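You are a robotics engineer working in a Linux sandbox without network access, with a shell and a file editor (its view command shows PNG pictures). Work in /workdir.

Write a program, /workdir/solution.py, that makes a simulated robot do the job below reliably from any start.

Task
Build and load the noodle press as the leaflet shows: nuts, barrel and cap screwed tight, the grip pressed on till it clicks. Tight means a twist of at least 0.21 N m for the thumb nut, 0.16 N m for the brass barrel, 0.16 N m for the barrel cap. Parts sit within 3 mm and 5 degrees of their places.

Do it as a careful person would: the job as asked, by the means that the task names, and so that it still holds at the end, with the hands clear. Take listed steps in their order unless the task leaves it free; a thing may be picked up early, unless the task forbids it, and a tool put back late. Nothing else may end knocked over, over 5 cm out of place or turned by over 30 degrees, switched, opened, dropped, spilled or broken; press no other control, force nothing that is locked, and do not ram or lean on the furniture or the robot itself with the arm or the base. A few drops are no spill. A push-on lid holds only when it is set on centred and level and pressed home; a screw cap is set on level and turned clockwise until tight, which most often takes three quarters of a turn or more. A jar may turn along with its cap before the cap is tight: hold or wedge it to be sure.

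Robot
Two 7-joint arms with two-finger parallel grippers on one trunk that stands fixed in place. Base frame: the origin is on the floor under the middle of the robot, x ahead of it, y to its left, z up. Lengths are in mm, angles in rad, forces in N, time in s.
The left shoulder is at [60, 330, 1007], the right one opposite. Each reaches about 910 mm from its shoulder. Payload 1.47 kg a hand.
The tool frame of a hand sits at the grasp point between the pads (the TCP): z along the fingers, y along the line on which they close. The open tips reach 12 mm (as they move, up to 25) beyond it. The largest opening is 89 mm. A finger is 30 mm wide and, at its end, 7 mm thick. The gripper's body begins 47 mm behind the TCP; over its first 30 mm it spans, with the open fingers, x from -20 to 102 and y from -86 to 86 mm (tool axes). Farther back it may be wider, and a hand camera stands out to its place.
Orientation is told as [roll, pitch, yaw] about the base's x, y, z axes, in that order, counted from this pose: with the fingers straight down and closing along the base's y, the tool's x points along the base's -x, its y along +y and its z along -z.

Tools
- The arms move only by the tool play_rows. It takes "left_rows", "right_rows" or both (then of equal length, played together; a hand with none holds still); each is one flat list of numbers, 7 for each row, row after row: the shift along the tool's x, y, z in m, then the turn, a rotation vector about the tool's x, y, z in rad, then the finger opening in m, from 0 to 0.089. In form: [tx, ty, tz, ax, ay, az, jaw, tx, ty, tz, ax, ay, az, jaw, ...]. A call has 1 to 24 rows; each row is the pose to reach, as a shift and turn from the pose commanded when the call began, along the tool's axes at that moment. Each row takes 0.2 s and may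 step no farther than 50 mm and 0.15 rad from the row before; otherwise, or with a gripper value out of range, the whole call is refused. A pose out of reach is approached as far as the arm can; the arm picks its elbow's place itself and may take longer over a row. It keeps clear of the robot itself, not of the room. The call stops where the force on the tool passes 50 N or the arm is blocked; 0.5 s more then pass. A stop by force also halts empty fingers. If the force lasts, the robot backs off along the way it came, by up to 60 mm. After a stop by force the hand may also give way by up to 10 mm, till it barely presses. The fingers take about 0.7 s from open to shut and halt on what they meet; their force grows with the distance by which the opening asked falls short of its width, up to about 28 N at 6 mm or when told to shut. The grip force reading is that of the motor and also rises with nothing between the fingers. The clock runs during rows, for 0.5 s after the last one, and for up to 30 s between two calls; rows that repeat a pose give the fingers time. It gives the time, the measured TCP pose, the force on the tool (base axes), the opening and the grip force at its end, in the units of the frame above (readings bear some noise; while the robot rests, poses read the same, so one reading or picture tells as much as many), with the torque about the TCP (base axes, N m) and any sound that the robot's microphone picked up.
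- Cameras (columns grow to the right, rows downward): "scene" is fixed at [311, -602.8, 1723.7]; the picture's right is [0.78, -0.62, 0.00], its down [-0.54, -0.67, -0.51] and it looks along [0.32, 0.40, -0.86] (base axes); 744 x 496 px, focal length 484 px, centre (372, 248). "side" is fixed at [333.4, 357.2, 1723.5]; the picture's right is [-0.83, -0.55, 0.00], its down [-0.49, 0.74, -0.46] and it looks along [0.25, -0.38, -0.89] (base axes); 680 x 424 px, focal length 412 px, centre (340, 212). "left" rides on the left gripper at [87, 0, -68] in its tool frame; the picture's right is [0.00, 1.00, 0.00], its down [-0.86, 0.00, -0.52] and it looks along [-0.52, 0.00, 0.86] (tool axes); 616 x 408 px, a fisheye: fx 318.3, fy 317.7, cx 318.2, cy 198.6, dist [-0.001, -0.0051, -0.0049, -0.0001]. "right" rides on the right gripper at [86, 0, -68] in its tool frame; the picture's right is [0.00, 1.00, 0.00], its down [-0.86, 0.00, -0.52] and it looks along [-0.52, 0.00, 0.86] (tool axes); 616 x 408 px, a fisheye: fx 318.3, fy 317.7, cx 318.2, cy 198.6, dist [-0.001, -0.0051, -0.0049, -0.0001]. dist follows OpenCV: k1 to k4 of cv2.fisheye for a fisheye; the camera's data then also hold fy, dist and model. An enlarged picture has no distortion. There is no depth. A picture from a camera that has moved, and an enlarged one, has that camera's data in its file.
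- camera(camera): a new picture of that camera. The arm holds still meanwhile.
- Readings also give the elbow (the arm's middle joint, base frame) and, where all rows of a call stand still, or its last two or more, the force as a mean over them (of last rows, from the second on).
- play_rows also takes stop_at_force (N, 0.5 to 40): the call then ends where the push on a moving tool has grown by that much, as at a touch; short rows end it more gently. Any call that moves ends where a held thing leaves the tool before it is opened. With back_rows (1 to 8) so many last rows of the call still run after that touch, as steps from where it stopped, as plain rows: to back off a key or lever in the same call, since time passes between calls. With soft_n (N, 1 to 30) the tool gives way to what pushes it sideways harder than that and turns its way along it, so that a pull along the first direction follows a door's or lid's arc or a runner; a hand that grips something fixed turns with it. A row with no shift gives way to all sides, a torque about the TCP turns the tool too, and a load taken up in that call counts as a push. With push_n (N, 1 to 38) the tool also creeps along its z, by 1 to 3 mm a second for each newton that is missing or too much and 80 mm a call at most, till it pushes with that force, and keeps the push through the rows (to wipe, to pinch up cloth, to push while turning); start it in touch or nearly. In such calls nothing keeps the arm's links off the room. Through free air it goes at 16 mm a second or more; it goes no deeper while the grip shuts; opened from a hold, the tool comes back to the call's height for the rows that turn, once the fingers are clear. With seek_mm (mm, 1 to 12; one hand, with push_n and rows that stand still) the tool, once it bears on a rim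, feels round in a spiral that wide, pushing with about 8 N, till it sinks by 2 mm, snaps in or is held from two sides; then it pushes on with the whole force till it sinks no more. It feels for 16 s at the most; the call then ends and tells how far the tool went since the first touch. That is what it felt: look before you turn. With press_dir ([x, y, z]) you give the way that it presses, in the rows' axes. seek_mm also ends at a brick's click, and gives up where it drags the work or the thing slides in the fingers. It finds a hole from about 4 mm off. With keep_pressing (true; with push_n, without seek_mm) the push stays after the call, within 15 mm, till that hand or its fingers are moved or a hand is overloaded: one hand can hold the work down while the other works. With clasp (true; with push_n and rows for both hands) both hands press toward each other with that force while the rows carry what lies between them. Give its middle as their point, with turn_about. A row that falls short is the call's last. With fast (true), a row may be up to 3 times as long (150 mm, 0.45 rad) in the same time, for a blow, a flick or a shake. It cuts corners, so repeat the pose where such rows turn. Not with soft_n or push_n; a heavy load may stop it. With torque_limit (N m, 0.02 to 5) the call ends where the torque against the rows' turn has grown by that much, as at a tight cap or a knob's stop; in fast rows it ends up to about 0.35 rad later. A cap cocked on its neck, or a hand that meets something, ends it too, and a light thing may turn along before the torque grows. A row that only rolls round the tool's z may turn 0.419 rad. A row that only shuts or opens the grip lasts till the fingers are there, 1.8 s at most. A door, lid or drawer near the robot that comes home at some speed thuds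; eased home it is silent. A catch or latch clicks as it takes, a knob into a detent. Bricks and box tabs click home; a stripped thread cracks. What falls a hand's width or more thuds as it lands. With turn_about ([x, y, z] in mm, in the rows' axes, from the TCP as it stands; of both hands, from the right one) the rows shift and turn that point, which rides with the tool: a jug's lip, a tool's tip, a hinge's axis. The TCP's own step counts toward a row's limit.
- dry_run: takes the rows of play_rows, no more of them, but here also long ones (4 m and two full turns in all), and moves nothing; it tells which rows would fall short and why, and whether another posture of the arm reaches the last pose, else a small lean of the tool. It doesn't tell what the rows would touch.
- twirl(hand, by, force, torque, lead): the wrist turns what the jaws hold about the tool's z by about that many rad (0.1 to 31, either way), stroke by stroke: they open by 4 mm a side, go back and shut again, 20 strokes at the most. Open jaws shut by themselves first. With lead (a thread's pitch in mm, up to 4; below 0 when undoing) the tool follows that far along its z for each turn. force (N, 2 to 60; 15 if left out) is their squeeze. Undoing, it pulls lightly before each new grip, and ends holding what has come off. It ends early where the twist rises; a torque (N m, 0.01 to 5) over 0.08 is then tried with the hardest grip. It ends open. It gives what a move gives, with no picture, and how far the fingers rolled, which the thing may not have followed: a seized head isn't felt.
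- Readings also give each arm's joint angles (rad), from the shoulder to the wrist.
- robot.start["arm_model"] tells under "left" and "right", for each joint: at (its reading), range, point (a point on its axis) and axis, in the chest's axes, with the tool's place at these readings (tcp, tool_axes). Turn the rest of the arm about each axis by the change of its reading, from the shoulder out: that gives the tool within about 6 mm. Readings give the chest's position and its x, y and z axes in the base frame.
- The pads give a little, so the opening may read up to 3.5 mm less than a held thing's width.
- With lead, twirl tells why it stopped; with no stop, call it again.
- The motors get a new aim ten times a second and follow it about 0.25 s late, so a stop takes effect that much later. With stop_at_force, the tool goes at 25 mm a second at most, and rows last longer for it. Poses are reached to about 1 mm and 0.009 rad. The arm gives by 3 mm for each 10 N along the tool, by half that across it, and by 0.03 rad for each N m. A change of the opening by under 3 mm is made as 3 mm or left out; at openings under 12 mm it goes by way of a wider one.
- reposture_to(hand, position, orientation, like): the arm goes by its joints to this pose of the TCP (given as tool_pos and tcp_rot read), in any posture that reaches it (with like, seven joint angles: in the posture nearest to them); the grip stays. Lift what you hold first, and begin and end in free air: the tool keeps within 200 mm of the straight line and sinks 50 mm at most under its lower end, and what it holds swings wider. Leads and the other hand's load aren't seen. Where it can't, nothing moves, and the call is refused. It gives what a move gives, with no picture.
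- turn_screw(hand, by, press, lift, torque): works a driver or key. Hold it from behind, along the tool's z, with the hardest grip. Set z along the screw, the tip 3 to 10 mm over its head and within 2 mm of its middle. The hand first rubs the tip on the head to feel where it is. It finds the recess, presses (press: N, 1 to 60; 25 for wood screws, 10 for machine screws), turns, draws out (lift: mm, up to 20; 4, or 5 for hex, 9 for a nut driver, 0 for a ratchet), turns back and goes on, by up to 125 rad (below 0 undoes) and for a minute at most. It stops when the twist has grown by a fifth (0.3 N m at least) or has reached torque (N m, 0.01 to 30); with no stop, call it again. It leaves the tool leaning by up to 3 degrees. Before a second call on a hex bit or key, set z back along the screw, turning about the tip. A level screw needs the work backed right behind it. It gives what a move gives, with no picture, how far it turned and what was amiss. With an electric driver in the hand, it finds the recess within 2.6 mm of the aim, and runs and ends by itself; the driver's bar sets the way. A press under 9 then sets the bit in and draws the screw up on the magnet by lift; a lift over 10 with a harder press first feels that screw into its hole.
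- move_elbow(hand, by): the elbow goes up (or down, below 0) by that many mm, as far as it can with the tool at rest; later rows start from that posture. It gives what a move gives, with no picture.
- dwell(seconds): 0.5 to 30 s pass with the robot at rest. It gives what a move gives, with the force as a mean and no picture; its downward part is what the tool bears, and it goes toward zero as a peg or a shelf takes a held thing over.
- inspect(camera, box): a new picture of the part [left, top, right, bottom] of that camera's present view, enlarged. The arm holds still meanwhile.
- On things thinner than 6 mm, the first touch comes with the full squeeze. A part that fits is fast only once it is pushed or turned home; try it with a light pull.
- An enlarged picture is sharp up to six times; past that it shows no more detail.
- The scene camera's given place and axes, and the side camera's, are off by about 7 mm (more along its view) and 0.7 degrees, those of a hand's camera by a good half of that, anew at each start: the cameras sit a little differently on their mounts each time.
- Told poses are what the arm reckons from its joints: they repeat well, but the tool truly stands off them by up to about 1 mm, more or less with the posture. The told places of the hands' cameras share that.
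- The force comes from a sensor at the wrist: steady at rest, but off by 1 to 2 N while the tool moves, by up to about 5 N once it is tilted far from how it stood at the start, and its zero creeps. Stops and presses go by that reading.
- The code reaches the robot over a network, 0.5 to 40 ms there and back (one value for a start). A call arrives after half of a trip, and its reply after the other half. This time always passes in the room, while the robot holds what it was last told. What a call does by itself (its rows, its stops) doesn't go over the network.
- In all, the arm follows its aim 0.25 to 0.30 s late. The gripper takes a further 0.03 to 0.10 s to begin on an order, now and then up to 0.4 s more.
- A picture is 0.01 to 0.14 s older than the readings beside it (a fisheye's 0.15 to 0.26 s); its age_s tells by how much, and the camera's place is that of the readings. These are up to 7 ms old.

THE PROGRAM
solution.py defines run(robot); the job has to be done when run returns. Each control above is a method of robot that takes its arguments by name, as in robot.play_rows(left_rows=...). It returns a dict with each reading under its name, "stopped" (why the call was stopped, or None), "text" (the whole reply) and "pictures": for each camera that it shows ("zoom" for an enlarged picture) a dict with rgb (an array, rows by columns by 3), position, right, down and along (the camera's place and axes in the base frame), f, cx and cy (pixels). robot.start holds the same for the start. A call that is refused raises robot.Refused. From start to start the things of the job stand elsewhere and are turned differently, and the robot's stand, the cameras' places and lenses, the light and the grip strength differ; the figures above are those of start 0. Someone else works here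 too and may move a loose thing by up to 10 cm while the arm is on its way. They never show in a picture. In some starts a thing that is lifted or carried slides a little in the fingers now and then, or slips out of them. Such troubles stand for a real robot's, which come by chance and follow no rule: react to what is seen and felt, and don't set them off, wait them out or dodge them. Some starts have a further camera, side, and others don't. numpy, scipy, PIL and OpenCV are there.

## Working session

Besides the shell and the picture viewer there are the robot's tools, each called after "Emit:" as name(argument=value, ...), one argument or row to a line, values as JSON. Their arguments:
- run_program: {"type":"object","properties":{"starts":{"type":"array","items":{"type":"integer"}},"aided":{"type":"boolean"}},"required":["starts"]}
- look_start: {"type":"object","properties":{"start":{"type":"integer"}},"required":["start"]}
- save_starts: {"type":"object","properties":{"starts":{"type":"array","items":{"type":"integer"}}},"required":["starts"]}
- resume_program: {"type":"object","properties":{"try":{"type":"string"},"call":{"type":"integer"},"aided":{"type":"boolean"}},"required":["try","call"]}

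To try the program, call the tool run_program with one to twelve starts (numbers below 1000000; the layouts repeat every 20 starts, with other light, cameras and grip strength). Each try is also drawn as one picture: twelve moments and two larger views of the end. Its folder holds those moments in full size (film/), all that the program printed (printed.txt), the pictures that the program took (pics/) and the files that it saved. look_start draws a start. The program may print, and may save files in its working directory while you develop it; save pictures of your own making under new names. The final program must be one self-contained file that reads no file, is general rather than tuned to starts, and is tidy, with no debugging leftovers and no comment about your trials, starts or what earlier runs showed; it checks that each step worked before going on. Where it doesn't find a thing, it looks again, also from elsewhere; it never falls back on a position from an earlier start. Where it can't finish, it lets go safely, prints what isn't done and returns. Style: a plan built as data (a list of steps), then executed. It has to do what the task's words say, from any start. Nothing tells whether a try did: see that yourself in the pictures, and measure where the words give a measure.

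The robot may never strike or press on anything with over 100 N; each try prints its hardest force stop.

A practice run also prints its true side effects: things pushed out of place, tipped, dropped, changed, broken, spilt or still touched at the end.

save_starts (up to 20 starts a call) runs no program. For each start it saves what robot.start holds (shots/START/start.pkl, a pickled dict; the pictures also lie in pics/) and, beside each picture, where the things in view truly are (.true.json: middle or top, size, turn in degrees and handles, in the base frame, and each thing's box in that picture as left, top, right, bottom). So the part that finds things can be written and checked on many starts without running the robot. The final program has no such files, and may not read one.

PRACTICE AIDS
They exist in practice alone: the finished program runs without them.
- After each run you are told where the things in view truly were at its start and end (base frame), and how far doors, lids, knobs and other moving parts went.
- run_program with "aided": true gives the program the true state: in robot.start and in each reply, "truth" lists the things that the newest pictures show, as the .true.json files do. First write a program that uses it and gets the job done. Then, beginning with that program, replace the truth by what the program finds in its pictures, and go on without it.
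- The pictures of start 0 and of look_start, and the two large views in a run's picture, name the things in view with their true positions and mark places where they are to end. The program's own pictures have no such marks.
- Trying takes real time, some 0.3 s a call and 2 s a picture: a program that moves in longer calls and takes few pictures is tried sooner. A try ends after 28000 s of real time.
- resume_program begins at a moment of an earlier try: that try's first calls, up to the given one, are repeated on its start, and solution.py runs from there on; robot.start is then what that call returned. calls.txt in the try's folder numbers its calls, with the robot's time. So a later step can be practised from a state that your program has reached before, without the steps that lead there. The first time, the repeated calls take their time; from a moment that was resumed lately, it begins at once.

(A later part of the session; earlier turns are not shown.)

```bash
cd /workdir; cat src/c_table.py src/d_arm.py src/e_fit.py
```

```text
# ---------------------------------------------------------------- the table

TABLE_HEIGHT = 740.0
LEAFLET_LEAN = rad(17)


def table_pixels(rgb):
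    """Where a picture has the table's blue-green."""
    r, g, b = np.moveaxis(cv2.GaussianBlur(rgb.astype(np.float32), (0, 0), 1.0) + 8, -1, 0)
    return (g > 1.22 * r) & (b > 1.22 * r) & (b < 1.5 * g) & (g > 35)


class Table:
    """The table top and the leaflet on it, from a picture of a fixed camera."""
    CELL = 5.0

    def __init__(self, picture):
        self.z = TABLE_HEIGHT
        xs, ys = np.meshgrid(np.arange(-500, 1400, self.CELL), np.arange(-1400, 1400, self.CELL), indexing="ij")
        places = np.dstack([xs, ys, np.full(xs.shape, self.z)])
        pixels = picture.project(places)
        seen = ndimage.binary_erosion(picture.shows(pixels), iterations=3)
        top = ndimage.binary_opening(sample(table_pixels(picture.rgb).astype(np.float32), pixels) > 0.5, iterations=2)
        labels, count = ndimage.label(top)
        if not count:
            raise Trouble("the table is not in view")
        top = labels == 1 + np.argmax(np.bincount(labels.ravel())[1:])
        self.outline = cv2.convexHull(places[top][:, :2].astype(np.float32))
        inside = places[top]
        rim = places[seen & top & ~ndimage.binary_erosion(ndimage.binary_fill_holes(top))]
        self.inward, self.front = self._front_edge(inside, rim)
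        self.along = np.cross(UP, self.inward)
        self.ends = np.percentile(inside @ self.along, [0.05, 99.95])
        self.leaflet = self._leaflet(rim)

    @staticmethod
    def _front_edge(inside, rim):
        """The straight edge that faces the robot: its normal into the table, and its distance."""
        best = (-1, None, None)
        for angle in bearing(inside.mean(0)) + rad(np.arange(-50, 50, 0.5)):
            depth = rim @ level(angle)
            front = np.percentile(depth, 2)
            best = max(best, (np.sum(abs(depth - front) < 7), angle, front), key=lambda b: b[0])
        return level(best[1]), best[2]

    def _leaflet(self, rim):
        """The leaflet's foot as a pose: x points into it, y along it."""
        depth = rim @ self.inward - self.front
        rim = rim[(depth > 300) & (depth < 600)]
        best = (0, 0.0, None)
        for angle in bearing(self.inward) + rad(np.arange(-20, 20.1, 1.0)) if len(rim) else ():
            depth = rim @ level(angle)
            near = abs(depth[:, None] - depth) < 6
            line = near[np.argmax(near.sum(1))]
            best = max(best, (line.sum(), angle, rim[line]), key=lambda b: b[0])
        if best[0] * self.CELL < 150:
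            return None
        axes = turn(UP * best[1])
        return Pose(axes @ np.percentile(best[2] @ axes, [10, 90], axis=0).mean(0), axes)

    def margin(self, point):
        """How far inside the seen table top a point lies."""
        return cv2.pointPolygonTest(self.outline, (float(point[0]), float(point[1])), True)

    def place(self, depth, aside):
        """The points of the top at these distances behind the front edge and along it."""
        return np.multiply.outer(self.front + depth, self.inward) + np.multiply.outer(aside, self.along) + UP * self.z

    def leaflet_distance(self, points):
        if self.leaflet is None:
            return np.full(len(points), np.inf)
        x, y, z = self.leaflet.inner(points).T
        return np.max([z * np.sin(LEAFLET_LEAN) - x * np.cos(LEAFLET_LEAN), abs(y) - 250, z - 300], axis=0)


# ---------------------------------------------------------------- arms

OPEN = 89.0
PALM = 47.0
WRIST_BACK, WRIST_ASIDE = 247.0, 76.0
UPPER_ARM, FOREARM, FOREARM_KINK = 297.7, 351.2, 0.222
STRETCH = 642.0
SWING = rad(150)
FINGERS_DOWN = np.diag([-1.0, 1.0, -1.0])

Posture = namedtuple("Posture", "wrist elbow bend")


def fingertip(gap):
    """How far the fingertips stand beyond the TCP at this opening."""
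    return np.sqrt(55.0 ** 2 - (gap / 2 - 8.9) ** 2) - 30.0


def hand_axes(heading, tilt=0.0):
    """Tool axes with the camera toward the heading and the fingers tilted from straight down toward it."""
    return turn(UP * heading) @ turn([0, -tilt, 0]) @ np.diag([1.0, -1.0, -1.0])


def heading_of(R):
    return bearing(R[:, 1]) + np.pi / 2


def tilt_of(R):
    return np.arctan2(R[2, 0], -R[2, 2])


def hand_boxes(gap):
    """The hand as boxes (low corner, high corner) in tool axes; the last two are the camera and its bracket."""
    side, tip = gap / 2, fingertip(gap)
    finger = [((-15.5, side, tip - 39), (15.5, side + 7.5, tip)),
              ((-8, side + 7, tip - 39), (8, side + 14, tip - 8)),
              ((-14, side + 2, tip - 53), (14, side + 17, tip - 39)),
              ((-14, 14, -PALM), (14, side + 34, tip - 53)),
              ((-7, 50, -75), (7, 55 + 0.7 * side, -33 - 0.25 * side))]
    other = [((a[0], -b[1], a[2]), (b[0], -a[1], b[2])) for a, b in finger]
    body = [((-22, -52, -80), (32, 52, -PALM)), ((-38, -51, -150), (38, 51, -80)),
            ((-57, -28, -121), (-32, 28, -78)), ((36, -6, -127), (85, 6, -88)), ((74, -14, -99), (110, 14, -62))]
    return np.array(finger + other + body, float)


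def hand_corners(pose, gap):
    return pose.outer(hand_boxes(gap)[:, list(itertools.product((0, 1), repeat=3)), np.arange(3)])


class Link:
    """The line to the robot, with its newest readings."""

    def __init__(self, robot):
        self.robot = robot
        self.readings = robot.start

    def call(self, name, **arguments):
        try:
            reply = getattr(self.robot, name)(**arguments)
        except self.robot.Refused as refusal:
            raise Trouble(f"{name} was refused: {refusal}") from None
        if "time_s" in reply and "left_tool_pos" in reply:
            self.readings = reply
        trace_call(self, name, arguments, reply)  # DEBUG
        return reply

    def zoom(self, camera, lens, points, aspect=1.0):
        """An enlarged picture of the part of a camera's view that holds the points."""
        pixels = lens.project(points)
        if not lens.shows(pixels).any():
            raise Trouble(f"the place is out of the {camera} camera's view")
        low, high = np.maximum(pixels.min(0), 0), np.minimum(pixels.max(0), lens.size)
        half = np.array([aspect, 1.0]) * max(*((high - low) / (aspect, 1.0)), lens.size[0] / 6 / aspect) / 2
        half = np.minimum(half, lens.size / 2)
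        middle = np.clip((low + high) / 2, half, lens.size - half)
        box = [int(round(v)) for v in (*(middle - half), *(middle + half))]
        return Picture(self.call("inspect", camera=camera, box=box)["pictures"]["zoom"])

    def view(self, camera):
        return Picture(self.call("camera", camera=camera)["pictures"][camera])

    def mosaic(self, camera, points, times=3):
        """A fixed camera's view, enlarged tile by tile wherever it shows some of the points."""
        whole = self.view(camera)
        rgb = cv2.resize(whole.rgb, None, fx=times, fy=times, interpolation=cv2.INTER_CUBIC)
        large = Picture({**whole.data, "rgb": rgb, **{key: whole.data[key] * times for key in ("f", "cx", "cy")}})
        pixels = whole.project(points)
        for cell in np.unique((pixels[whole.shows(pixels)] * times // whole.size).astype(int), axis=0):
            (left, top), (right, bottom) = cell * whole.size // times, -(-(cell + 1) * whole.size // times)
            box = [int(v) for v in (left, top, right, bottom)]
            tile = Picture(self.call("inspect", camera=camera, box=box)["pictures"]["zoom"])
            grid = np.dstack(np.meshgrid(np.arange(left * times, right * times), np.arange(top * times, bottom * times)))
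            source = np.clip((grid - large.centre) / large.focal * tile.focal + tile.centre, 0, tile.size - 1)
            coarse = rgb[top * times:bottom * times, left * times:right * times]
            coarse[:] = exposed_like(sample(tile.rgb, source), coarse)
        return large


class Arm:
    """One arm with its gripper and its camera."""

    def __init__(self, link, side):
        self.link, self.side = link, side
        start = link.robot.start
        model = start["arm_model"][side]
        self.shoulder = np.array(start["chest position"]) + np.array(model["point"][0]) @ np.array(start["chest axes"])
        self.roll_sign = np.sign(model["axis"][6][2])
        self.lens = Picture(start["pictures"][side])
        self.mount = self.pose.inverse() @ self.lens.pose
        self.mount_error = None
        self.jaw = self.gap
        self.held = None
        self.hold = None
        self.parked = False

    def reading(self, name):
        return np.array(self.link.readings[f"{self.side}_{name}"], float)

    @property
    def pose(self):
        axes = Rotation.from_euler("xyz", self.reading("tcp_rot")).as_matrix() @ FINGERS_DOWN
        return Pose(self.reading("tool_pos"), axes)

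    @property
    def gap(self):
        return float(self.reading("finger_gap"))

    @property
    def force(self):
        return self.reading("ft_force")

    def twist(self, point):
        """The torque on the tool about the vertical through a point."""
        return self.reading("torque")[2] + np.cross(self.pose.p - point, self.force)[2] / 1000

    def azimuth(self, point):
        return bearing(point - self.shoulder)

    @lru_cache(maxsize=64)
    def posture(self, pose):
        """The wrist, the elbow and the wrist's bend at this pose in the plain posture, with the elbow on top."""
        along = pose.R[:, 2]
        back = pose.p - WRIST_BACK * along
        outward = forearm = flat(back - self.shoulder)
        for _ in range(2):
            offset = unit(forearm - (forearm @ along) * along)
            sign = np.sign(offset @ outward)
            wrist = back - WRIST_ASIDE * sign * offset
            length = np.linalg.norm(wrist - self.shoulder)
            line = (wrist - self.shoulder) / length
            over = unit(UP - line[2] * line)
            reach = (length ** 2 + UPPER_ARM ** 2 - FOREARM ** 2) / (2 * length)
            rise = np.sqrt(max(UPPER_ARM ** 2 - reach ** 2, 0))
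            dip = np.arcsin(rise / FOREARM) + FOREARM_KINK
            forearm = np.cos(dip) * line - np.sin(dip) * over
        return Posture(wrist, self.shoulder + reach * line + rise * over, sign * np.arccos(forearm @ along))

    def contorted(self):
        """Whether the arm has drifted far from its plain posture."""
        drift = np.linalg.norm(self.reading("elbow") - self.posture(self.pose).elbow)
        return drift > 170 or max(abs(self.reading("joint angles")[[0, 2, 4]])) > 2.0

    def slack(self, pose):
        """How much farther the arm could stretch at this pose."""
        return STRETCH - np.linalg.norm(self.posture(pose).wrist - self.shoulder)

    def swing(self, pose):
        """The hand's heading, counted from the way the arm points."""
        return wrap(heading_of(pose.R) - self.azimuth(pose.p - WRIST_BACK * pose.R[:, 2]))

    def reaches(self, pose):
        swing = SWING if abs(tilt_of(pose.R)) < rad(12) else rad(115)
        return self.slack(pose) > 0 and span(self.posture(pose).wrist - self.shoulder) > 190 and abs(self.swing(pose)) < swing

    def polar(self, pose, present=False):
        """A pose as azimuth, radius, height, heading counted from the azimuth, and tilt."""
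        azimuth = self.azimuth(pose.p)
        near = self.roll_sign * self.reading("joint angles")[6] if present else self.swing(pose)
        heading = near + wrap(heading_of(pose.R) - azimuth - near)
        return np.array([azimuth, span(pose.p - self.shoulder), pose.p[2], heading, tilt_of(pose.R)])

    def from_polar(self, polar):
        """The inverse of polar(), drawn in toward the shoulder as far as the reach demands."""
        azimuth, radius, height, heading, tilt = polar
        pose = Pose(flat(self.shoulder) + radius * level(azimuth) + UP * height, hand_axes(azimuth + heading, tilt))
        for _ in range(3):
            pose = pose.shifted(min(self.slack(pose) + 2, 0) * level(azimuth))
        return pose

    def play(self, poses, jaw=None, **options):
        """Plays tool poses as rows; gives the reply of the last call."""
        self.jaw = self.jaw if jaw is None else float(np.clip(jaw, 0, OPEN))
        self.parked = False
        for first in range(0, len(poses), 24):
            chunk, origin, rows = poses[first:first + 24], self.pose.inverse(), []
            for pose in chunk:
                step = origin @ pose
                rows += [*(step.p / 1000), *turn_vector(step.R), self.jaw / 1000]
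            reply = self.link.call("play_rows", **{f"{self.side}_rows": [round(float(v), 7) for v in rows]}, **options)
            if reply["stopped"]:
                break
        return reply

    def follow(self, way, speed=200.0, jaw=None, still=0, **options):
        """Moves along the poses of a way, easing in and out, and then stands still for some rows."""
        way, sweep_of_row = [self.pose, *way], 0.35 if options.get("fast") else 0.14
        cost = [max(np.linalg.norm(b.p - a.p) / (0.2 * speed), np.linalg.norm(turn_vector(a.R.T @ b.R)) / sweep_of_row, 1e-6)
                for a, b in zip(way, way[1:])]
        marks = np.r_[0, np.cumsum(cost)]
        ramp = [0.25, 0.6] if speed > 60 else []
        steps = ramp + [1.0] * max(int(np.ceil(marks[-1] - 2 * sum(ramp))), 0 if ramp else 1) + ramp[::-1]
        poses = []
        for at in np.interp(np.cumsum(steps) / sum(steps) * marks[-1], marks, np.arange(len(way))):
            index = min(int(at), len(way) - 2)
            a, b, share = way[index], way[index + 1], at - index
            poses.append(Pose(a.p + share * (b.p - a.p), a.R @ turn(share * turn_vector(a.R.T @ b.R))))
        return self.play(poses + poses[-1:] * still, jaw, **options)

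    def go(self, *way, speed=200.0, jaw=None, **options):
        """Moves through free air and makes sure that the hand got there."""
        for poses in (way, way[-1:]):
            stopped = self.follow(poses, speed, jaw, still=2, **options)["stopped"]
            miss = way[-1].inverse() @ self.pose
            miss = max(np.linalg.norm(miss.p), 150 * np.linalg.norm(turn_vector(miss.R)))
            if miss < 5 and not stopped:
                return
            note("  missed", (way[-1].inverse() @ self.pose).p, turn_vector((way[-1].inverse() @ self.pose).R), stopped, self.force)  # DEBUG
            if stopped or miss > 25:
                break
        raise Trouble(f"the {self.side} arm did not arrive: {stopped or 'it fell short'}")

    def go_exactly(self, pose):
        """Comes down to a pose in a wary move and short ones that take out its miss."""
        self.go(pose.raised(4), speed=25, stop_at_force=5)
        self.go(pose.raised(2), speed=25)
        if span(self.pose.p - pose.p) > 0.3:
            self.go(pose, speed=25)

    def rest(self, rows=2, jaw=None):
        return self.play([self.pose] * rows, jaw)

    def camera_at(self, pose):
        """The hand camera's projection with the tool at this pose."""
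        self.lens.pose = pose @ (self.mount_error or Pose(np.zeros(3))) @ self.mount
        return self.lens

    def look(self, points=None, margin=0.0):
        """A picture from the hand camera; with points, an enlarged one of them and a margin round them."""
        tool = self.pose
        if points is None:
            picture = self.link.view(self.side)
        else:
            lens = self.camera_at(tool)
            spread = margin * np.vstack([lens.pose.R.T[:2], -lens.pose.R.T[:2]])
            picture = self.link.zoom(self.side, lens, np.reshape(points[:, None] + spread, (-1, 3)))
        picture.tool, picture.gap = Pose(picture.pose.p - tool.R @ self.mount.p, tool.R), self.gap
        picture.close_up = points is not None
        if self.mount_error:
            picture.remount(self.mount_error)
        return picture

    def carried(self, pose=None):
        """What the hand holds, as a list, with the tool where it is or at another pose."""
        return [self.held.at((pose or self.pose) @ self.hold)] if self.held else []


# ---------------------------------------------------------------- fitting shapes to pictures

SLIDE_X, SLIDE_Y, SLIDE_Z, TURN_X, TURN_Y, TURN_Z = np.eye(6)


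def in_sight(picture, points, things):
    """Which points the picture shows, unhidden by the things or by the hand that took it."""
    eye = picture.pose.p
    seen = picture.shows(picture.project(points))
    for thing in things:
        seen[seen] &= ~thing.hides(points[seen], eye)
    if picture.tool is not None:
        for low, high in hand_boxes(picture.gap)[[0, 1, 2, 5, 6, 7, 10]]:
            seen[seen] &= ~Block("", low - 1, high + 1).hides(picture.tool.inner(points[seen]), picture.tool.inner(eye))
    return seen


class Outline:
    """The edges that some things should show in a picture."""

    def __init__(self, picture, things, others=(), count=400):
        def trace(spacing):
            rows = []
            for thing in things:
                part = np.vstack([solid.outline(thing.pose.inner(picture.pose.p), spacing) for solid in thing.solids])
                rows.append(np.c_[thing.pose.outer(part[:, :3]), part[:, 3:6] @ thing.pose.R.T,
                                  part[:, 6:9] @ thing.pose.R.T, part[:, 9]])
            rows = np.vstack(rows)
            return rows[rows[:, 9] > 0]

        def shown(rows):
            return in_sight(picture, rows[:, :3] + 0.3 * rows[:, 6:9], [*things, *others])

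        self.picture = picture
        rows = trace(max(6.0 * shown(trace(6.0)).sum() / count, 0.5))
        rows = rows[shown(rows)]
        self.points, self.tangents, self.weights = rows[:, :3], rows[:, 3:6], rows[:, 9]
        self.length = self.weights.sum()
        self.weights = self.weights / max(self.length, 1e-9)
        self.pixels = picture.project(self.points)
        self.along = unit(picture.project(self.points + 0.1 * self.tangents) - self.pixels)
        self.across = self.along[:, ::-1] * (1, -1)

    def flow(self, motions, pivot):
        """How far each pixel moves for one unit of each motion (a shift and a turn about the pivot)."""
        moves = [motion[:3] + np.cross(motion[3:], self.points - pivot) for motion in motions]
        return np.array([self.picture.project(self.points + 1e-3 * move) - self.pixels for move in moves]) * 1e3

    def agreement(self, pixels, blur):
        """How well the picture's edges run along the outline laid at these pixels, from about 0 to 1."""
        nx, ny = self.across.T
        return np.einsum("...nk,nk->...", self.picture.filtered(edges, blur, pixels),
                         np.c_[nx * nx - ny * ny, 2 * nx * ny] * self.weights[:, None])

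    def share(self, found):
        """The share of the outline that was found; edges that all run one way count for little."""
        part, whole = (np.linalg.det(self.across.T * weights @ self.across) for weights in (self.weights * found, self.weights))
        return np.sqrt(abs(part) / (whole + 1e-4))

    def nearest_edges(self, within):
        """For each point, how many pixels across the outline the likeliest edge lies, and how clear it is."""
        offsets = np.arange(-2.5 * within - 1, 2.5 * within + 1.01, 0.5)
        line = self.pixels[:, None] + offsets[:, None] * self.across[:, None]
        shades = sum(self.picture.filtered(tones, 0.9, line + k * self.along[:, None]) for k in (-2, 0, 2)) / 3
        steps = 3.0 * np.sqrt(np.mean((shades[:, 2:] - shades[:, :-2]) ** 2, axis=2))
        before, here, after, offsets = steps[:, :-2], steps[:, 1:-1], steps[:, 2:], offsets[2:-2]
        clear = here ** 2 / (here ** 2 + 10 ** 2) * ((here > before) & (here >= after))
        best = np.arange(len(here)), np.argmax(clear * np.sqrt(here) * np.exp(-0.5 * (offsets / within) ** 2), axis=1)
        fine = 0.25 * (after - before)[best] / np.maximum((2 * here - before - after)[best], 1e-6)
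        return offsets[best[1]] + np.clip(fine, -0.25, 0.25), clear[best]


def moved(things, motion, pivot):
    return [thing.at(thing.pose.turned(motion[3:], pivot).shifted(motion[:3])) for thing in things]


def sweep(picture, things, motions, ranges, others=(), steps=12):
    """Moves the things together, within a range for each motion, to where their edges agree best."""
    pivot = things[0].middle
    for _ in range(4):
        outline = Outline(picture, things, others, 250)
        if len(outline.points) < 20:
            break
        flow = outline.flow(motions, pivot)
        speeds = np.sqrt(np.mean(np.sum(flow ** 2, axis=2), axis=1))
        blur = float(np.clip(np.ceil(max(np.multiply(ranges, speeds)) / steps), 1, 12))
        axes = [np.linspace(-r, r, 2 * min(int(np.ceil(r * s / blur)), 2 * steps) + 1) for r, s in zip(ranges, speeds)]
        grid = np.stack(np.meshgrid(*axes), axis=-1).reshape(-1, len(motions))
        scores = np.concatenate([outline.agreement(outline.pixels + np.tensordot(part, flow, 1), blur)
                                 for part in np.array_split(grid, len(grid) // 1000 + 1)])
        motion = grid[np.argmax(scores)] @ np.array(motions)
        things, pivot, ranges = moved(things, motion, pivot), pivot + motion[:3], 3 * blur / speeds
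        if blur < 2:
            break
    return things


def snap(picture, things, motions, others=(), doubts=None):
    """Draws the things onto the nearest edges; gives them and the share of their outline that was found.

    doubts tell how far each motion is expected to go; without them the motions are free.
    """
    pivot, gone = things[0].middle, np.zeros(len(motions))
    stiffness = np.diag(1e-3 / np.square(doubts if doubts is not None else np.full(len(motions), 30.0)))
    found = 0.0
    for within in (3.0, 2.0, 1.5, 1.0):
        outline = Outline(picture, things, others, 500)
        if len(outline.points) < 20:
            return things, 0.0
        offsets, clear = outline.nearest_edges(within)
        slopes = np.einsum("mnk,nk->nm", outline.flow(motions, pivot), outline.across)
        step = np.zeros(len(motions))
        for _ in range(6):
            weights = outline.weights * clear / (1 + ((offsets - slopes @ step) / (0.6 * within)) ** 2) ** 2
            step = np.linalg.solve(slopes.T * weights @ slopes + stiffness, slopes.T @ (weights * offsets) - stiffness @ gone)
        found = outline.share(clear * (abs(offsets - slopes @ step) < max(1.2, 0.3 * picture.scale(pivot))))
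        motion = step @ np.array(motions)
        things, pivot, gone = moved(things, motion, pivot), pivot + motion[:3], gone + step
    return things, found


def slid(picture, thing):
    """A held thing where a close-up shows it; a slide between the fingers is believed only if it fits clearly better."""
    ahead, across = level(heading_of(picture.tool.R)), picture.tool.R[:, 1]
    motions = np.array([SLIDE_Z, [*ahead, 0, 0, 0], [0, 0, 0, *across], [*across, 0, 0, 0], [0, 0, 0, *ahead], TURN_Z])
    fit = partial(snap, picture, motions=motions, doubts=[1.5, 0.7, 0.03, 0.7, 0.02, 0.03])
    best, best_found = thing, fit([thing])[1]
    for ranges, steps in (([22], 30), ([22, 8, 0.2], 7)):
        free = motions[:len(ranges)]
        (seen,), found = fit(sweep(picture, [thing], free, ranges, steps=steps))
        if found > 1.3 * best_found + 0.05:
            motion = np.r_[seen.middle - thing.middle, turn_vector(seen.pose.R @ thing.pose.R.T)]
            note("  SLID", thing.kind, free @ motion, round(best_found, 2), round(found, 2))  # DEBUG
            best, best_found = moved([thing], free @ motion @ free, thing.middle)[0], found
    return best


def mount_error(pictures, sightings):
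    """How a hand camera sits off its told place, from pictures of one thing and its fitted pose in each.

    Gives that error in tool axes, the thing where it truly is, and the mean miss that is left, in mm.
    """
    marks = []
    for picture, thing in zip(pictures, sightings):
        outline = Outline(picture, [thing], count=300)
        offsets, clear = outline.nearest_edges(1.0)
        weights = np.sqrt(outline.weights * clear * (abs(offsets) < 1.5)) / picture.scale(thing.middle)
        marks.append((thing.pose.inner(outline.points), outline.pixels + offsets[:, None] * outline.across,
                      outline.across * weights[:, None]))

    def unpack(x):
        return Pose(x[:3], turn(x[3:6] / 100)), sightings[0].pose.turned(UP * x[9] / 100).shifted(x[6:9])

    def misses(x):
        error, pose = unpack(x)
        rows = [np.sum((picture.project((picture.tool @ error.inverse() @ picture.tool.inverse() @ pose).outer(points))
                        - pixels) * across, axis=1) for picture, (points, pixels, across) in zip(pictures, marks)]
        return np.concatenate([*rows, x[:3] / 15, x[3:6] / 3.5, [(pose.p[2] - TABLE_HEIGHT) / 4, x[9] / 100]])

    fit = least_squares(misses, np.zeros(10))
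    error, pose = unpack(fit.x)
    return error, sightings[0].at(pose), np.sqrt(2 * fit.cost / len(pictures))
```

```bash
cd /workdir; cat src/f_find.py src/g_scene.py
```

```text
# ---------------------------------------------------------------- finding things

MAIN_COLOUR = {kind: solids[0].colour for kind, solids in SHAPES.items()}
SYMMETRY = {"base": THIRD, "yoke": THIRD, "rack": np.pi}
SURE = {kind: 0.33 if kind in ("base", "rack") else 0.45 for kind in SHAPES}
# The tilts, in degrees, with which a part may come to rest. Those that end at 90 are alike at both ends.
RESTS = {"cup": (0, 73, 180), "leg": (0, 90), "nut": (0, 90, 180), "die": (0, 90), "barrel": (0, 94, 180),
         "dough": (0, 90), "plunger": (0, 103), "cap": (0, 90, 180), "grip": (0, 59, 90, 180)}


def upright(thing):
    return thing.axis[2] > 0.9


def lying(thing):
    return abs(thing.axis[2]) <= 0.9


def turnable(thing):
    """Whether a turn about the vertical changes the thing's look."""
    return thing.kind in SYMMETRY or lying(thing)


def resting(kind, place, R):
    """A thing with these axes that rests on the table with its middle over a place."""
    thing = Thing(kind, Pose(place - R[:, 2] * HEIGHT[kind] / 2, R))
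    return thing.shifted(UP * (TABLE_HEIGHT - thing.bottom))


def settled(thing, eye, others):
    """A thing moved along the line of sight till it rests on the table or on one of the flat things there."""
    ray = (eye - thing.middle) / (eye - thing.middle)[2]
    thing = thing.shifted(ray * (TABLE_HEIGHT - thing.bottom))
    flats = [other for other in others if other.kind in SYMMETRY and other.pose.p[2] < TABLE_HEIGHT + 5
             and span(other.middle - thing.middle) < 130]
    points = thing.points - 3 * unit(flat(thing.points - thing.middle)) + 0.5 * UP
    clear = (rise for rise in range(20)
             if all(other.hides(points + rise * ray, points + rise * ray + 20 * UP).mean() < 0.03 for other in flats))
    return thing.shifted(ray * next(clear, 20))


def face(picture, thing, solid):
    """The points of one of a thing's solids that show its colour; a mirror does where it mirrors the ceiling."""
    surface = solid.surface(2.5 if thing.kind == "leg" else RADIUS[thing.kind] / 8 + 1)
    points, normals = thing.pose.outer(surface[:, :3] + 0.3 * surface[:, 3:]), surface[:, 3:] @ thing.pose.R.T
    rays = unit(picture.pose.p - points)
    facing = np.sum(normals * rays, axis=1)
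    points = points[(facing > 0.3) & ((2 * facing * normals[:, 2] - rays[:, 2] > 0.2) | (solid.colour != "mirror"))]
    return points[~thing.hides(points, picture.pose.p)]


def face_middle(picture, thing):
    """The middle of what a thing shows in its main colour."""
    faces = [face(picture, thing, solid) for solid in thing.solids if solid.colour == MAIN_COLOUR[thing.kind]]
    return np.vstack([thing.middle, *faces]).mean(0)


def colour_share(picture, thing, others=()):
    """How much of a thing's surface shows in the right colour, and how much of it is in sight at all."""
    faces = [face(picture, thing, solid) for solid in thing.solids]
    right = np.concatenate([picture.coloured(solid.colour, picture.project(points[in_sight(picture, points, others)]))
                            for solid, points in zip(thing.solids, faces)])
    return right.sum() / max(len(right), 1), len(right) / max(sum(map(len, faces)), 1)


def match(picture, things, reach, swing=0.2, others=()):
    """Fits resting things near where they are believed to be; the first one's score tells how well."""
    motions = [SLIDE_X, SLIDE_Y, TURN_Z] if turnable(things[0]) else [SLIDE_X, SLIDE_Y]
    swept = sweep(picture, things, motions, [reach, reach, swing][:len(motions)], others, 20 - 5 * len(motions))
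    if things[0].kind == "base":
        swept = sweep(picture, snap(picture, swept, motions[:2], others)[0], [TURN_Z], [2 * swing], others, 60)
    things, found = max((snap(picture, start, motions, others) for start in (things, swept)), key=lambda fit: fit[1])
    colour, seen = colour_share(picture, things[0], [*things[1:], *others])
    return [replace(things[0], score=found * min(colour / 0.7, 1.0) * min(seen / 0.3, 1.0)), *things[1:]]


def recognise(picture, kind, tilts, mark, others, yaw=0.0):
    """The best fit of a thing, at rest with one of the tilts or leaning on something, that shows round a mark."""
    def best_of(guesses, reach, swing):
        fits = [match(picture, [settled(guess, picture.pose.p, others)], reach, swing, others)[0] for guess in guesses]
        return max(fits, key=lambda thing: thing.score)

    guesses, others = [], [other for other in others if span(other.middle - mark) < 200 + RADIUS[other.kind]]
    for tilt in tilts:
        period = SYMMETRY.get(kind, 0.1) if tilt % 180 == 0 else np.pi if tilts[-1] == 90 else 2 * np.pi
        for swing in np.arange(-period / 2, period / 2 - 0.01, rad(30)):
            guess = resting(kind, mark, turn(UP * (yaw + swing)) @ turn([0, rad(tilt), 0]))
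            guesses.append(guess.shifted(mark - face_middle(picture, guess)))
    best = best_of([best_of(guesses, 8 + RADIUS[kind] / 4, rad(17))], 5, 0.1)
    if lying(best) and any(span(other.points - best.middle).min() < 45 for other in others if other.kind in SYMMETRY):
        across = unit(np.cross(UP, best.axis))
        leaning = best_of([best.at(best.pose.turned(across * rad(lean), best.middle)) for lean in (-18, -9, 9, 18)], 8, 0.25)
        best = leaning if leaning.score > 1.15 * best.score else best
    return best


def likely_marks(picture, kind, places, others):
    """Where over a grid of places there are patches of a kind's colour and size, the likeliest first."""
    cell = span(places[0, 1] - places[0, 0])
    marks = places + UP * min(HEIGHT[kind] * 0.7, 25 if kind in ("cup", "barrel", "dough", "grip") else 11)
    cover = picture.coloured(MAIN_COLOUR[kind], picture.project(marks)).astype(np.float32)
    cover[cover > 0] *= in_sight(picture, marks[cover > 0], [other for other in others if other.kind != "base"])
    size = np.clip(RADIUS[kind] / 2, HEIGHT[kind] / 7, 25 if kind == "rack" else 45) / cell
    patch = cv2.GaussianBlur(cover, (0, 0), size) - 0.8 * cv2.GaussianBlur(cover, (0, 0), 2 * size)
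    peaks = (patch > 0.04) & (patch == ndimage.maximum_filter(patch, int(2 * size) + 3))
    return marks[peaks][np.argsort(-patch[peaks])]


def overlaps(thing, other):
    """Whether two things would stand in each other."""
    points = np.vstack([other.points, other.middle])
    points = points[(points[:, 2] > thing.bottom + 3) & (points[:, 2] < thing.points[:, 2].max() + 20)]
    nearest = span(points - thing.middle).min(initial=np.inf)
    return nearest < 0.7 * min(RADIUS[thing.kind], 28) and {thing.kind, other.kind} != {"leg", "rack"}


# ---------------------------------------------------------------- what is known of the scene

PARTS = {"base": 1, "yoke": 1, "rack": 1, "leg": 3, "cup": 1, "barrel": 1, "cap": 1, "dough": 1, "plunger": 1,
         "die": 1, "grip": 1, "nut": 3}


def segment_distance(points, a, b):
    share = np.clip((points - a) @ (b - a) / ((b - a) @ (b - a)), 0, 1)
    return np.linalg.norm(points - a - share[:, None] * (b - a), axis=1)


class Lost(Trouble):
    """A thing is not where it was believed to be."""

    def __init__(self, thing):
        super().__init__(f"the {thing.kind} is not where it was")
        self.thing = thing


class Scene:
    """The table, the loose things on it, and the press as far as it is built.

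    Tumbled kinds may lie any way up; refuted things were looked for closely and were not there.
    """

    def __init__(self, table):
        self.table = table
        self.loose = []
        self.press = []
        self.tumbled = {"barrel"}
        self.refuted = []

    @property
    def things(self):
        return self.press + self.loose

    @property
    def base(self):
        return self.press[0]

    def without(self, *things):
        return [thing for thing in self.things if thing not in things]

    def near(self, thing):
        return [other for other in self.without(thing) if span(other.middle - thing.middle) < 130 + RADIUS[other.kind]]

    def missing(self, kind):
        return PARTS[kind] - sum(thing.kind == kind for thing in self.things)

    def group(self, thing):
        """A thing and all that moves along with it."""
        if thing in self.press:
            return self.press
        legs = [leg for leg in self.loose if leg.kind == "leg" and self.on_rack(leg)]
        return [thing, *legs] if thing.kind == "rack" else [thing]

    def on_rack(self, leg):
        return upright(leg) and abs(leg.pose.p[2] - self.table.z - RACK_TOP) < 2

    def forget(self, thing):
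        self.loose = [other for other in self.loose if other not in self.group(thing)]
        self.refuted.append(thing)

    def tilts(self, kind):
        return RESTS.get(kind, (0,)) if kind in self.tumbled else (0,)

    def move(self, thing, pose):
        pivot, vector = thing.pose.p, turn_vector(pose.R @ thing.pose.R.T)
        for member in self.group(thing):
            member.pose = member.pose.turned(vector, pivot).shifted(pose.p - pivot)

    def on_table(self, eye, point):
        """Whether a point lies over the table and is not seen against the leaflet."""
        sight = np.linspace(point, point + 400 * unit(eye - point), 30)
        return self.table.margin(point) > -25 and self.table.leaflet_distance(sight).min() > 5

    def places(self, near=None, reach=150.0):
        """A grid of places over the whole top, or near a point."""
        table = self.table
        depths, asides = np.arange(-60, 560, 4.0), np.arange(table.ends[0] - 60, table.ends[1] + 60, 4.0)
        if near is not None:
            steps = np.arange(-reach, reach, 3.0)
            depths, asides = near @ table.inward - table.front + steps, near @ table.along + steps
        return table.place(*np.meshgrid(depths, asides))

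    def sightings(self, picture, kind, others, near=None):
        """Things of a kind that a picture surely shows besides the others, the best fit first."""
        pegs = [rack.pose @ peg for rack in others if (rack.kind, kind) == ("rack", "leg") for peg in PEGS]
        on_table = partial(self.on_table, picture.pose.p)
        marks = filter(on_table, likely_marks(picture, kind, self.places(near, 150 + RADIUS[kind]), others))
        guesses = itertools.chain((match(picture, [Thing(kind, peg)], 12, others=others)[0] for peg in pegs),
                                  (recognise(picture, kind, self.tilts(kind), mark, others)
                                   for mark in itertools.islice(marks, 5 + PARTS[kind])))
        found, wanted = [], PARTS[kind] - sum(other.kind == kind for other in others)
        barred = others if picture.tool else others + [thing for thing in self.refuted if thing.kind == kind]
        while sum(thing.score > SURE[kind] + 0.12 for thing in found) < wanted and (guess := next(guesses, None)):
            rivals = [thing for thing in found if overlaps(guess, thing)]
            if guess.score > max([SURE[kind]] + [rival.score for rival in rivals]):
                if on_table(guess.middle) and not any(overlaps(guess, other) for other in barred):
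                    found = [thing for thing in found if thing not in rivals] + [guess]
        return sorted(found, key=lambda thing: -thing.score)[:wanted]

    def add_missing(self, picture):
        """Takes in the things not yet known that a picture shows; a fixed camera is first lined up on the base."""
        if self.press and not picture.tool:
            seen = match(picture, self.press, 35)[0]
            if seen.score > 0.85 * SURE["base"]:
                picture.pose = picture.pose.shifted(self.base.middle - seen.middle)
        for kind in PARTS:
            if self.missing(kind):
                found = self.sightings(picture, kind, self.things)
                (self.press if kind == "base" else self.loose).extend(found)
                note("found", kind, *[f"{f.middle.round()} {np.degrees(f.tilt):.0f} {f.score:.2f}" for f in found])  # DEBUG

    def update(self, picture, near, carried=()):
        """Brings the things round a place up to date from a hand camera's picture; gives those that are gone."""
        gone = []
        for thing in [self.base, *self.loose]:
            group = self.group(thing)
            others = [other for other in self.near(thing) if other not in group] + [*carried]
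            if span(thing.middle - near) < 190 + RADIUS[thing.kind] and colour_share(picture, thing, others)[1] > 0.6:
                seen = match(picture, group, 16 if thing.kind == "leg" else 22, others=others)[0]
                note("  update", thing.kind, (seen.middle - thing.middle)[:2].round(1), round(seen.score, 2))  # DEBUG
                if seen.score > 0.85 * SURE[thing.kind]:
                    self.move(thing, seen.pose)
                else:
                    gone.append(thing)
        for thing in list(gone):
            found = self.sightings(picture, thing.kind, [*self.without(*gone, *self.group(thing)), *carried], thing.middle)
            note("  gone", thing.kind, *[f"{f.middle.round()} {f.score:.2f}" for f in found])  # DEBUG
            if found:
                self.move(thing, min(found, key=lambda other: np.linalg.norm(other.middle - thing.middle)).pose)
                gone.remove(thing)
        return gone

    def clearance(self, arm, pose, gap, points):
        """How far the hand and the forearm stay off the points, the table and the leaflet."""
        boxes, corners = hand_boxes(gap), hand_corners(pose, gap)
        joints = np.array([*pose.outer([[0, 0, -150], [0, 0, -WRIST_BACK - 25]]), *arm.posture(pose)[:2]])
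        spaces = [corners[[2, 3, 4, 7, 8, 9, 10, 11, 12, 13, 14], :, 2].min() - self.table.z,
                  joints[:, 2].min() - 55 - self.table.z,
                  self.table.leaflet_distance(corners.reshape(-1, 3)).min() - 8,
                  self.table.leaflet_distance(joints).min() - 60]
        spaces += [segment_distance(points, a, b).min(initial=np.inf) - 55 for a, b in zip(joints, joints[1:])]
        local = pose.inner(points)
        local = local[np.all((local > (-90, -120, -180)) & (local < (140, 120, 55)), axis=1)][:, None]
        beyond = np.maximum(boxes[:, 0] - local, local - boxes[:, 1])
        return (np.linalg.norm(np.maximum(beyond, 0), axis=2) + np.minimum(beyond.max(2), 0)).min(initial=min(30, *spaces))


def cloud(things):
    return np.vstack([np.zeros((0, 3)), *(thing.points for thing in things)])
```

```bash
cd /workdir; cat src/h_plan.py src/i_move.py
```

```text
# ---------------------------------------------------------------- choosing grasps


@dataclass(frozen=True)
class Hold:
    """How a part is taken."""
    width: float            # between the pads
    low: float              # the height on the part down to which the fingertips go
    floor: float            # the height on the part that a tilted finger's corner stays above
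    waist: float            # the height on the part at which it is held when it is not upright
    tilt: float             # the most tilt, in degrees, with which it is brought to the press
    high: float = np.inf    # the height on the part that the fingertips go down to at any tilt
    aside: float = 0.0      # how far off the middle of the pads it is held
    jaw: float = 0.0        # the opening asked for; soft things are only just touched


HOLDS = {
    "cup": Hold(81.2, 17, 10, 24, 35),
    "leg": Hold(18.0, 55, 40, 38, 40),
    "yoke": Hold(65.6, 2, 2, 7, 20, high=8.5, aside=9.5),
    "nut": Hold(29.8, 4, 2, 11, 30),
    "die": Hold(39.8, 9.5, 9.5, 11, 10, high=11.5),
    "barrel": Hold(48.6, 45, 25, 45, 30),
    "dough": Hold(37.0, 20, 12, 21, 35, jaw=34.5),
    "plunger": Hold(11.0, 55, 42, 42, 40),
    "cap": Hold(56.0, 8, 3, 11, 20),
    "grip": Hold(44.0, 10, 3, 20, 20),
}
TILTS = range(0, 66, 5)
SPARE = 9.0
HOVER = 100.0


@dataclass(frozen=True)
class Transfer:
    """A way to bring a thing to a goal: the arm, the tool's pose at the pick, and the thing's pose at the end."""
    cost: float
    arm: Arm
    pick: Pose
    goal: Pose


def open_gap(kind):
    return min(HOLDS[kind].width + 2 * SPARE, OPEN)


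def grasp_pose(thing, heading, tilt):
    """The tool's pose for holding a thing."""
    hold, R = HOLDS[thing.kind], hand_axes(heading, tilt)
    if not upright(thing):
        waist = thing.pose.outer(UP * (hold.waist if lying(thing) else HEIGHT[thing.kind] - hold.waist))
        inward = R @ (15.5, 0, -min(0.6 * hold.waist, 16))
        corner = waist - inward * min((waist[2] - thing.bottom - 2.7) / inward[2], 1)
        return Pose(corner - R @ (-15.5, 0, fingertip(hold.width)), R)
    aside = -min(16 * np.sin(tilt), 8.0)
    if hold.aside:
        aside = -hold.aside * np.sign(np.cos(3 * (heading - bearing(thing.pose.R[:, 0]))))
    aside = min(aside, (hold.high - 2) / max(np.sin(tilt), 0.01) - 15.5)
    height = np.clip(hold.floor + (15.5 + aside) * np.sin(tilt), hold.low, hold.high)
    return Pose(thing.pose.outer(UP * height) - R @ (aside, 0, fingertip(hold.width)), R)


def headings(thing, arm):
    """The headings with which a thing can be taken."""
    if lying(thing):
        return bearing(thing.axis) + np.array([np.pi, 0])
    if thing.kind == "yoke":
        return bearing(thing.pose.R[:, 0]) + np.arange(6) * np.pi / 3
    return arm.azimuth(thing.middle) + rad(np.arange(-140, 141, 10))


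def pose_cost(scene, arm, pose, gap, points, rise):
    """How awkward it is to come straight down to a pose from so far above it; infinite if it can't be done."""
    if not (arm.reaches(pose) and arm.reaches(pose.raised(rise))):
        return np.inf
    points = points[points[:, 2] > hand_corners(pose, gap)[..., 2].min() - 2]
    space = min(scene.clearance(arm, pose.raised(height), gap, points) for height in (0, 30, 65))
    if space < 2.5:
        return np.inf
    return (0.2 * max(18 - space, 0) ** 2 + 2 * abs(arm.swing(pose)) + 0.5 * max(15 - arm.slack(pose), 0)
            + 60 * max(0.4 - arm.posture(pose).bend, 0))


def picks(scene, thing, arm, tilt, points):
    """The costs and tool poses with which an arm can take a thing at this tilt, the best first."""
    poses = [grasp_pose(thing, heading, tilt) for heading in headings(thing, arm)]
    costs = [pose_cost(scene, arm, pose, open_gap(thing.kind), points, 60) for pose in poses]
    return [(costs[index] + np.degrees(tilt), poses[index]) for index in np.argsort(costs) if costs[index] < np.inf]


def pick_cost(scene, arms, thing, obstacles):
    """How awkward the best way to take a thing is."""
    points = cloud(obstacles)
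    return min((cost for arm in arms for tilt in TILTS for cost, _ in picks(scene, thing, arm, rad(tilt), points)),
               default=np.inf)


def best_transfer(scene, arms, thing, goals, tilts, rise=60.0):
    """The least awkward way to bring a thing to one of the goals, or None."""
    best, points = Transfer(np.inf, None, None, None), cloud(scene.without(thing))
    for tilt, arm in itertools.product(tilts, arms):
        options = picks(scene, thing, arm, rad(tilt), points) if tilt < best.cost else []
        for cost, pick in options[:6 if turnable(thing) else 1]:
            for goal in goals:
                place = goal @ thing.pose.inverse() @ pick
                if place.R[2, 2] < -0.3 and cost < best.cost:
                    total = cost + pose_cost(scene, arm, place, min(HOLDS[thing.kind].width + 10, OPEN), points, rise)
                    best = min(best, Transfer(total, arm, pick, goal), key=lambda transfer: transfer.cost)
    return best if best.arm else None


def spins(pose, step, pivot=None):
    """A pose turned about the vertical by all multiples of so many degrees."""
    return [pose.turned(UP * rad(yaw), pivot) for yaw in range(0, 360, step)]


def turned_goals(thing, pose):
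    """A goal with all the turns about the vertical that leave the thing's fit the same."""
    return spins(pose, 120 if thing.kind == "yoke" else 10)


def free_places(scene, thing, arms, count=12):
    """Places on the table where a thing can wait, roomy and within easy reach of the arms; the best first."""
    table = scene.table
    places = table.place(*np.meshgrid(np.arange(RADIUS[thing.kind] + 40, 340, 15), np.arange(*table.ends, 15)))
    places = np.array([place for place in places.reshape(-1, 3) if table.margin(place) > RADIUS[thing.kind] + 30])
    room = cKDTree(flat(cloud(scene.without(thing)))).query(flat(places))[0] - RADIUS[thing.kind]
    costs = np.where(room > 22, 2 * np.maximum(70 - room, 0), np.inf) + np.maximum(210 - span(places - scene.base.middle), 0)
    for arm in arms:
        distance = span(places - arm.shoulder)
        costs += np.maximum(distance - 660, 0) + 0.1 * abs(distance - 500)
    chosen = []
    while len(chosen) < count and costs.min() < np.inf:
        chosen.append(places[np.argmin(costs)])
        costs[span(places - chosen[-1]) < 40] = np.inf
    return chosen


def righting_transfer(scene, arms, thing):
    """A way to tip a thing up, on to its foot if one roll of the forearm goes that far; or None."""
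    if upright(thing):
        return None
    angle = max(thing.tilt - rad(rest) for rest in RESTS[thing.kind] if thing.tilt - rad(rest) < rad(113))
    options, points = [], cloud(scene.without(thing))
    for arm in arms:
        starts = [(cost, pick) for tilt in TILTS if rad(tilt + 45) > min(angle, rad(109))
                  for cost, pick in picks(scene, thing, arm, rad(tilt), points)
                  if cost < tilt + 35 and pick.R[:, 0] @ flat(thing.axis) < 0.01 and abs(arm.swing(pick)) > rad(35)]
        places = free_places(scene, thing, [arm]) if starts else []
        for (cost, pick), place, swing in itertools.product(starts[:4], places, range(40, 111, 23)):
            yaw = arm.azimuth(place) + np.sign(arm.swing(pick)) * rad(swing) - heading_of(pick.R)
            goal = resting(thing.kind, place, turn(UP * yaw) @ turn(-angle * pick.R[:, 1]) @ thing.pose.R).pose
            end = goal @ thing.pose.inverse() @ pick
            options.append(Transfer(cost + pose_cost(scene, arm, end, open_gap(thing.kind), points, 60), arm, pick, goal))
    return min((option for option in options if option.cost < np.inf), key=lambda option: option.cost, default=None)


def staging_transfer(scene, arms, thing, onward=None):
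    """A way to bring a thing to a free place, one from which onward() finds a way on; or None."""
    options, present, points = [], thing.pose, cloud(scene.without(thing))
    builder = min(arms, key=lambda arm: span(scene.base.middle - arm.shoulder))
    for arm in [arm for arm in arms if any(picks(scene, thing, arm, rad(tilt), points) for tilt in TILTS)]:
        enough = len(options) + 4
        for place in free_places(scene, thing, [arm, builder]):
            pose = resting(thing.kind, place, thing.pose.R).pose
            across = arm.azimuth(place) - bearing(thing.axis) + rad([100, -100])
            choices = [[pose.turned(UP * yaw, place)] for yaw in across] if lying(thing) else [spins(pose, 15)]
            for goals in choices:
                first = best_transfer(scene, [arm], thing, goals, TILTS) if len(options) < enough else None
                if first:
                    thing.pose = first.goal
                    second = onward() if onward else first
                    thing.pose = present
                    options += [replace(first, cost=first.cost + second.cost)] if second else []
    return min(options, key=lambda transfer: transfer.cost, default=None)


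# ---------------------------------------------------------------- moving about and looking

# Swing and tilt in degrees; then how far above its lowest view, short of the thing and beside it the hand stands.
CALIBRATION_VIEWS = ((140, 0, 100, 0, 0), (140, 0, 0, 0, 0), (70, 0, 0, 10, 0), (0, 25, 20, 60, 90), (0, 25, 0, 40, -70),
                     (-70, 0, 0, 10, 0), (-140, 0, 0, 0, 0))


class Observer:
    """Moves the arms through free air and keeps the scene up to date."""

    def __init__(self, robot):
        self.link = Link(robot)
        self.arms = [Arm(self.link, side) for side in ("right", "left")]
        self.cameras = [camera for camera in ("scene", "side") if camera in robot.start["pictures"]]
        self.scene = Scene(Table(Picture(robot.start["pictures"]["scene"])))

    def way(self, arm, goal, gap):
        """The lowest way to a pose, swinging round the shoulder, that keeps well above everything."""
        scene, points = self.scene, cloud(self.scene.without(arm.held))
        tree = cKDTree(points)

        def space(pose):
            loads = [thing.points for thing in arm.carried(pose)]
            return min([scene.clearance(arm, pose, gap, points)]
                       + [min(tree.query(load)[0].min(), scene.table.leaflet_distance(load).min()) for load in loads])

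        def hang(pose):
            return pose.p[2] - min(part[..., 2].min() for part in [hand_corners(pose, gap), cloud(arm.carried(pose))] if len(part))

        start, end = arm.polar(arm.pose, True), arm.polar(goal)
        needs = min(1.0, space(arm.pose) - 3), 20.0, min(1.0, space(goal) - 3)
        lowest = scene.table.z + 105 + max(hang(arm.pose), hang(goal)) if span(goal.p - arm.pose.p) > 70 else 0
        if span(goal.p - arm.pose.p) < 10 and max(abs(end - start)[3:]) < 0.05:
            needs = [min(needs)] * 3
        for height in max(start[2], end[2], lowest) + np.arange(0, 260, 25):
            stops = [start, np.r_[start[:2], height, start[3:]], np.r_[end[:2], height, end[3:]], end]
            counts = [int(np.max(abs(b - a) / (0.04, 25, 25, 0.25, 0.15))) + 2 for a, b in zip(stops, stops[1:])]
            legs = [[arm.from_polar(polar) for polar in np.linspace(*leg)[1:]] for leg in zip(stops, stops[1:], counts)]
            if all(space(pose) > need for leg, need in zip(legs, needs) for pose in leg):
                return [*legs[0], *legs[1], *legs[2][:-1], goal]
        raise Trouble(f"there is no free way for the {arm.side} arm")

    def travel(self, arm, goal, jaw=None):
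        for other in self.arms:
            if other is not arm:
                self.park(other)
        if not arm.held and span(goal.p - arm.pose.p) > 100 and arm.contorted():
            self.park(arm)
        arm.go(*self.way(arm, goal, max(arm.gap, jaw or 0)), jaw=jaw)
        note("  travel", arm.side, goal.p.round(), "joints", arm.reading("joint angles"), "off", (arm.pose.p - goal.p).round(1))  # DEBUG

    def park(self, arm):
        """Swings an arm aside and gives it back its plain posture, with the elbow on top."""
        if not arm.parked:
            azimuth = bearing(self.scene.table.inward) + np.sign(arm.shoulder[1]) * rad(55)
            pose = arm.from_polar([azimuth, 380, 1100, 0, 0])
            arm.go(*self.way(arm, pose, arm.gap))
            if abs(arm.reading("joint angles")[2]) > 0.3:
                self.link.call("reposture_to", hand=arm.side, position=pose.p.tolist(),
                               orientation=Rotation.from_matrix(pose.R @ FINGERS_DOWN).as_euler("xyz").tolist(),
                               like=[float(-arm.roll_sign * azimuth), -0.33, 0, 1.99, 0, 1.48, 0])
            arm.parked = True

    def survey(self):
        """Looks for all that is not known yet: with the fixed cameras, then with the arms aside, then by hand."""
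        scene, table = self.scene, self.scene.table
        top = table.place(*np.meshgrid(np.arange(10, 480, 30), np.arange(*table.ends, 30))).reshape(-1, 3)

        def pictures():
            yield from (self.link.mosaic(camera, np.vstack([top, top + 80 * UP])) for camera in self.cameras)
            for arm in self.arms:
                self.park(arm)
            yield from (self.link.mosaic(camera, np.vstack([top, top + 80 * UP])) for camera in self.cameras)
            for arm, side in itertools.product(self.arms, (-40, -20, 0, 20, 40)):
                pose = arm.from_polar([bearing(table.inward) + rad(side), 620, table.z + 330, 0, rad(25)])
                if table.margin(pose.p) > -60:
                    self.travel(arm, pose, OPEN)
                    yield arm.look()

        views = pictures()
        while any(scene.missing(kind) for kind in PARTS) and (picture := next(views, None)):
            scene.add_missing(picture)
            keep("survey", picture, scene.things)  # DEBUG

    def calibrate(self, arm):
        """Finds how a hand camera truly sits, from views all round the base or, if that is too far, another thing."""
        scene = self.scene
        thing = min([scene.base, *(thing for thing in scene.loose if thing.kind in ("yoke", "cup", "cap", "dough", "nut"))],
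                    key=lambda thing: max(span(thing.middle - arm.shoulder) - 690, 0) - RADIUS[thing.kind])
        first, pictures = thing.middle, []
        motions = [SLIDE_X, SLIDE_Y, SLIDE_Z] + ([TURN_Z] if turnable(thing) else [])

        def fit(picture, reach):
            seen = sweep(picture, match(picture, [thing], reach, others=scene.without(thing)), motions[:3], [3, 3, 10])
            return snap(picture, seen, motions, scene.without(thing))[0][0]

        height = max(cloud(scene.group(thing))[:, 2].max() + 70, scene.table.z + 135)
        for swing, tilt, rise, short, aside in CALIBRATION_VIEWS:
            radius = span(thing.middle - arm.shoulder) - short
            view = [arm.azimuth(thing.middle) + aside / radius, radius, height + rise, rad(swing), rad(tilt)]
            self.travel(arm, arm.from_polar(view), OPEN)
            if not pictures:
                seen = match(arm.look(), [thing], 40)[0]
                if seen.score > SURE[thing.kind] and not any(other.mount_error for other in self.arms):
                    for other in scene.things:
                        other.pose = other.pose.shifted(seen.middle - first)
                self.glance(arm, thing)
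            pictures.append(arm.look(thing.points, 15))
        error, sightings = Pose(np.zeros(3)), [fit(picture, 18) for picture in pictures]
        for _ in range(2):
            change, seen, miss = mount_error(pictures, sightings)
            error = change @ error
            for picture in pictures:
                picture.remount(change)
            sightings = [snap(picture, [seen], motions, scene.without(thing))[0][0] for picture in pictures]
        note("calibrated", arm.side, "on", thing.kind, error.p, np.degrees(turn_vector(error.R)), "miss", round(miss, 2), "z", round(seen.pose.p[2], 1), truly(seen), *[(s.pose.p - seen.pose.p).round(1) for s in sightings])  # DEBUG
        [keep(f"cal{n}", p, [s]) for n, (p, s) in enumerate(zip(pictures, sightings))]  # DEBUG
        if miss > 0.6:
            raise Trouble(f"the views of the {arm.side} camera do not agree")
        arm.mount_error = error
        scene.move(thing, seen.pose.raised(thing.pose.p[2] - seen.pose.p[2]))

    def glance(self, arm, thing):
        """Makes sure with the hand camera that a thing and its neighbours are still where they were."""
        scene = self.scene
        picture = arm.look()
        gone = scene.update(picture, thing.middle, arm.carried())
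        keep("glance", picture, scene.things)  # DEBUG
        if thing in gone:
            raise Lost(thing)

    def measure(self, arm, thing, reach=6.0):
        """Takes a close look at a loose thing, or at a part of the press; gives how far it stood off."""
        scene, before = self.scene, thing.points
        picture, others = arm.look(thing.points, reach + 6), scene.near(thing) + arm.carried()
        seen = match(picture, [thing], reach, 0.08, others)[0]
        note("  measure", thing.kind, (seen.middle - thing.middle)[:2].round(1), round(seen.score, 2), truly(seen))  # DEBUG
        keep("measure", picture, [seen], others)  # DEBUG
        if seen.score < 0.7 * SURE[thing.kind]:
            return np.inf
        scene.move(thing, seen.pose)
        return span(thing.points - before).max()
```

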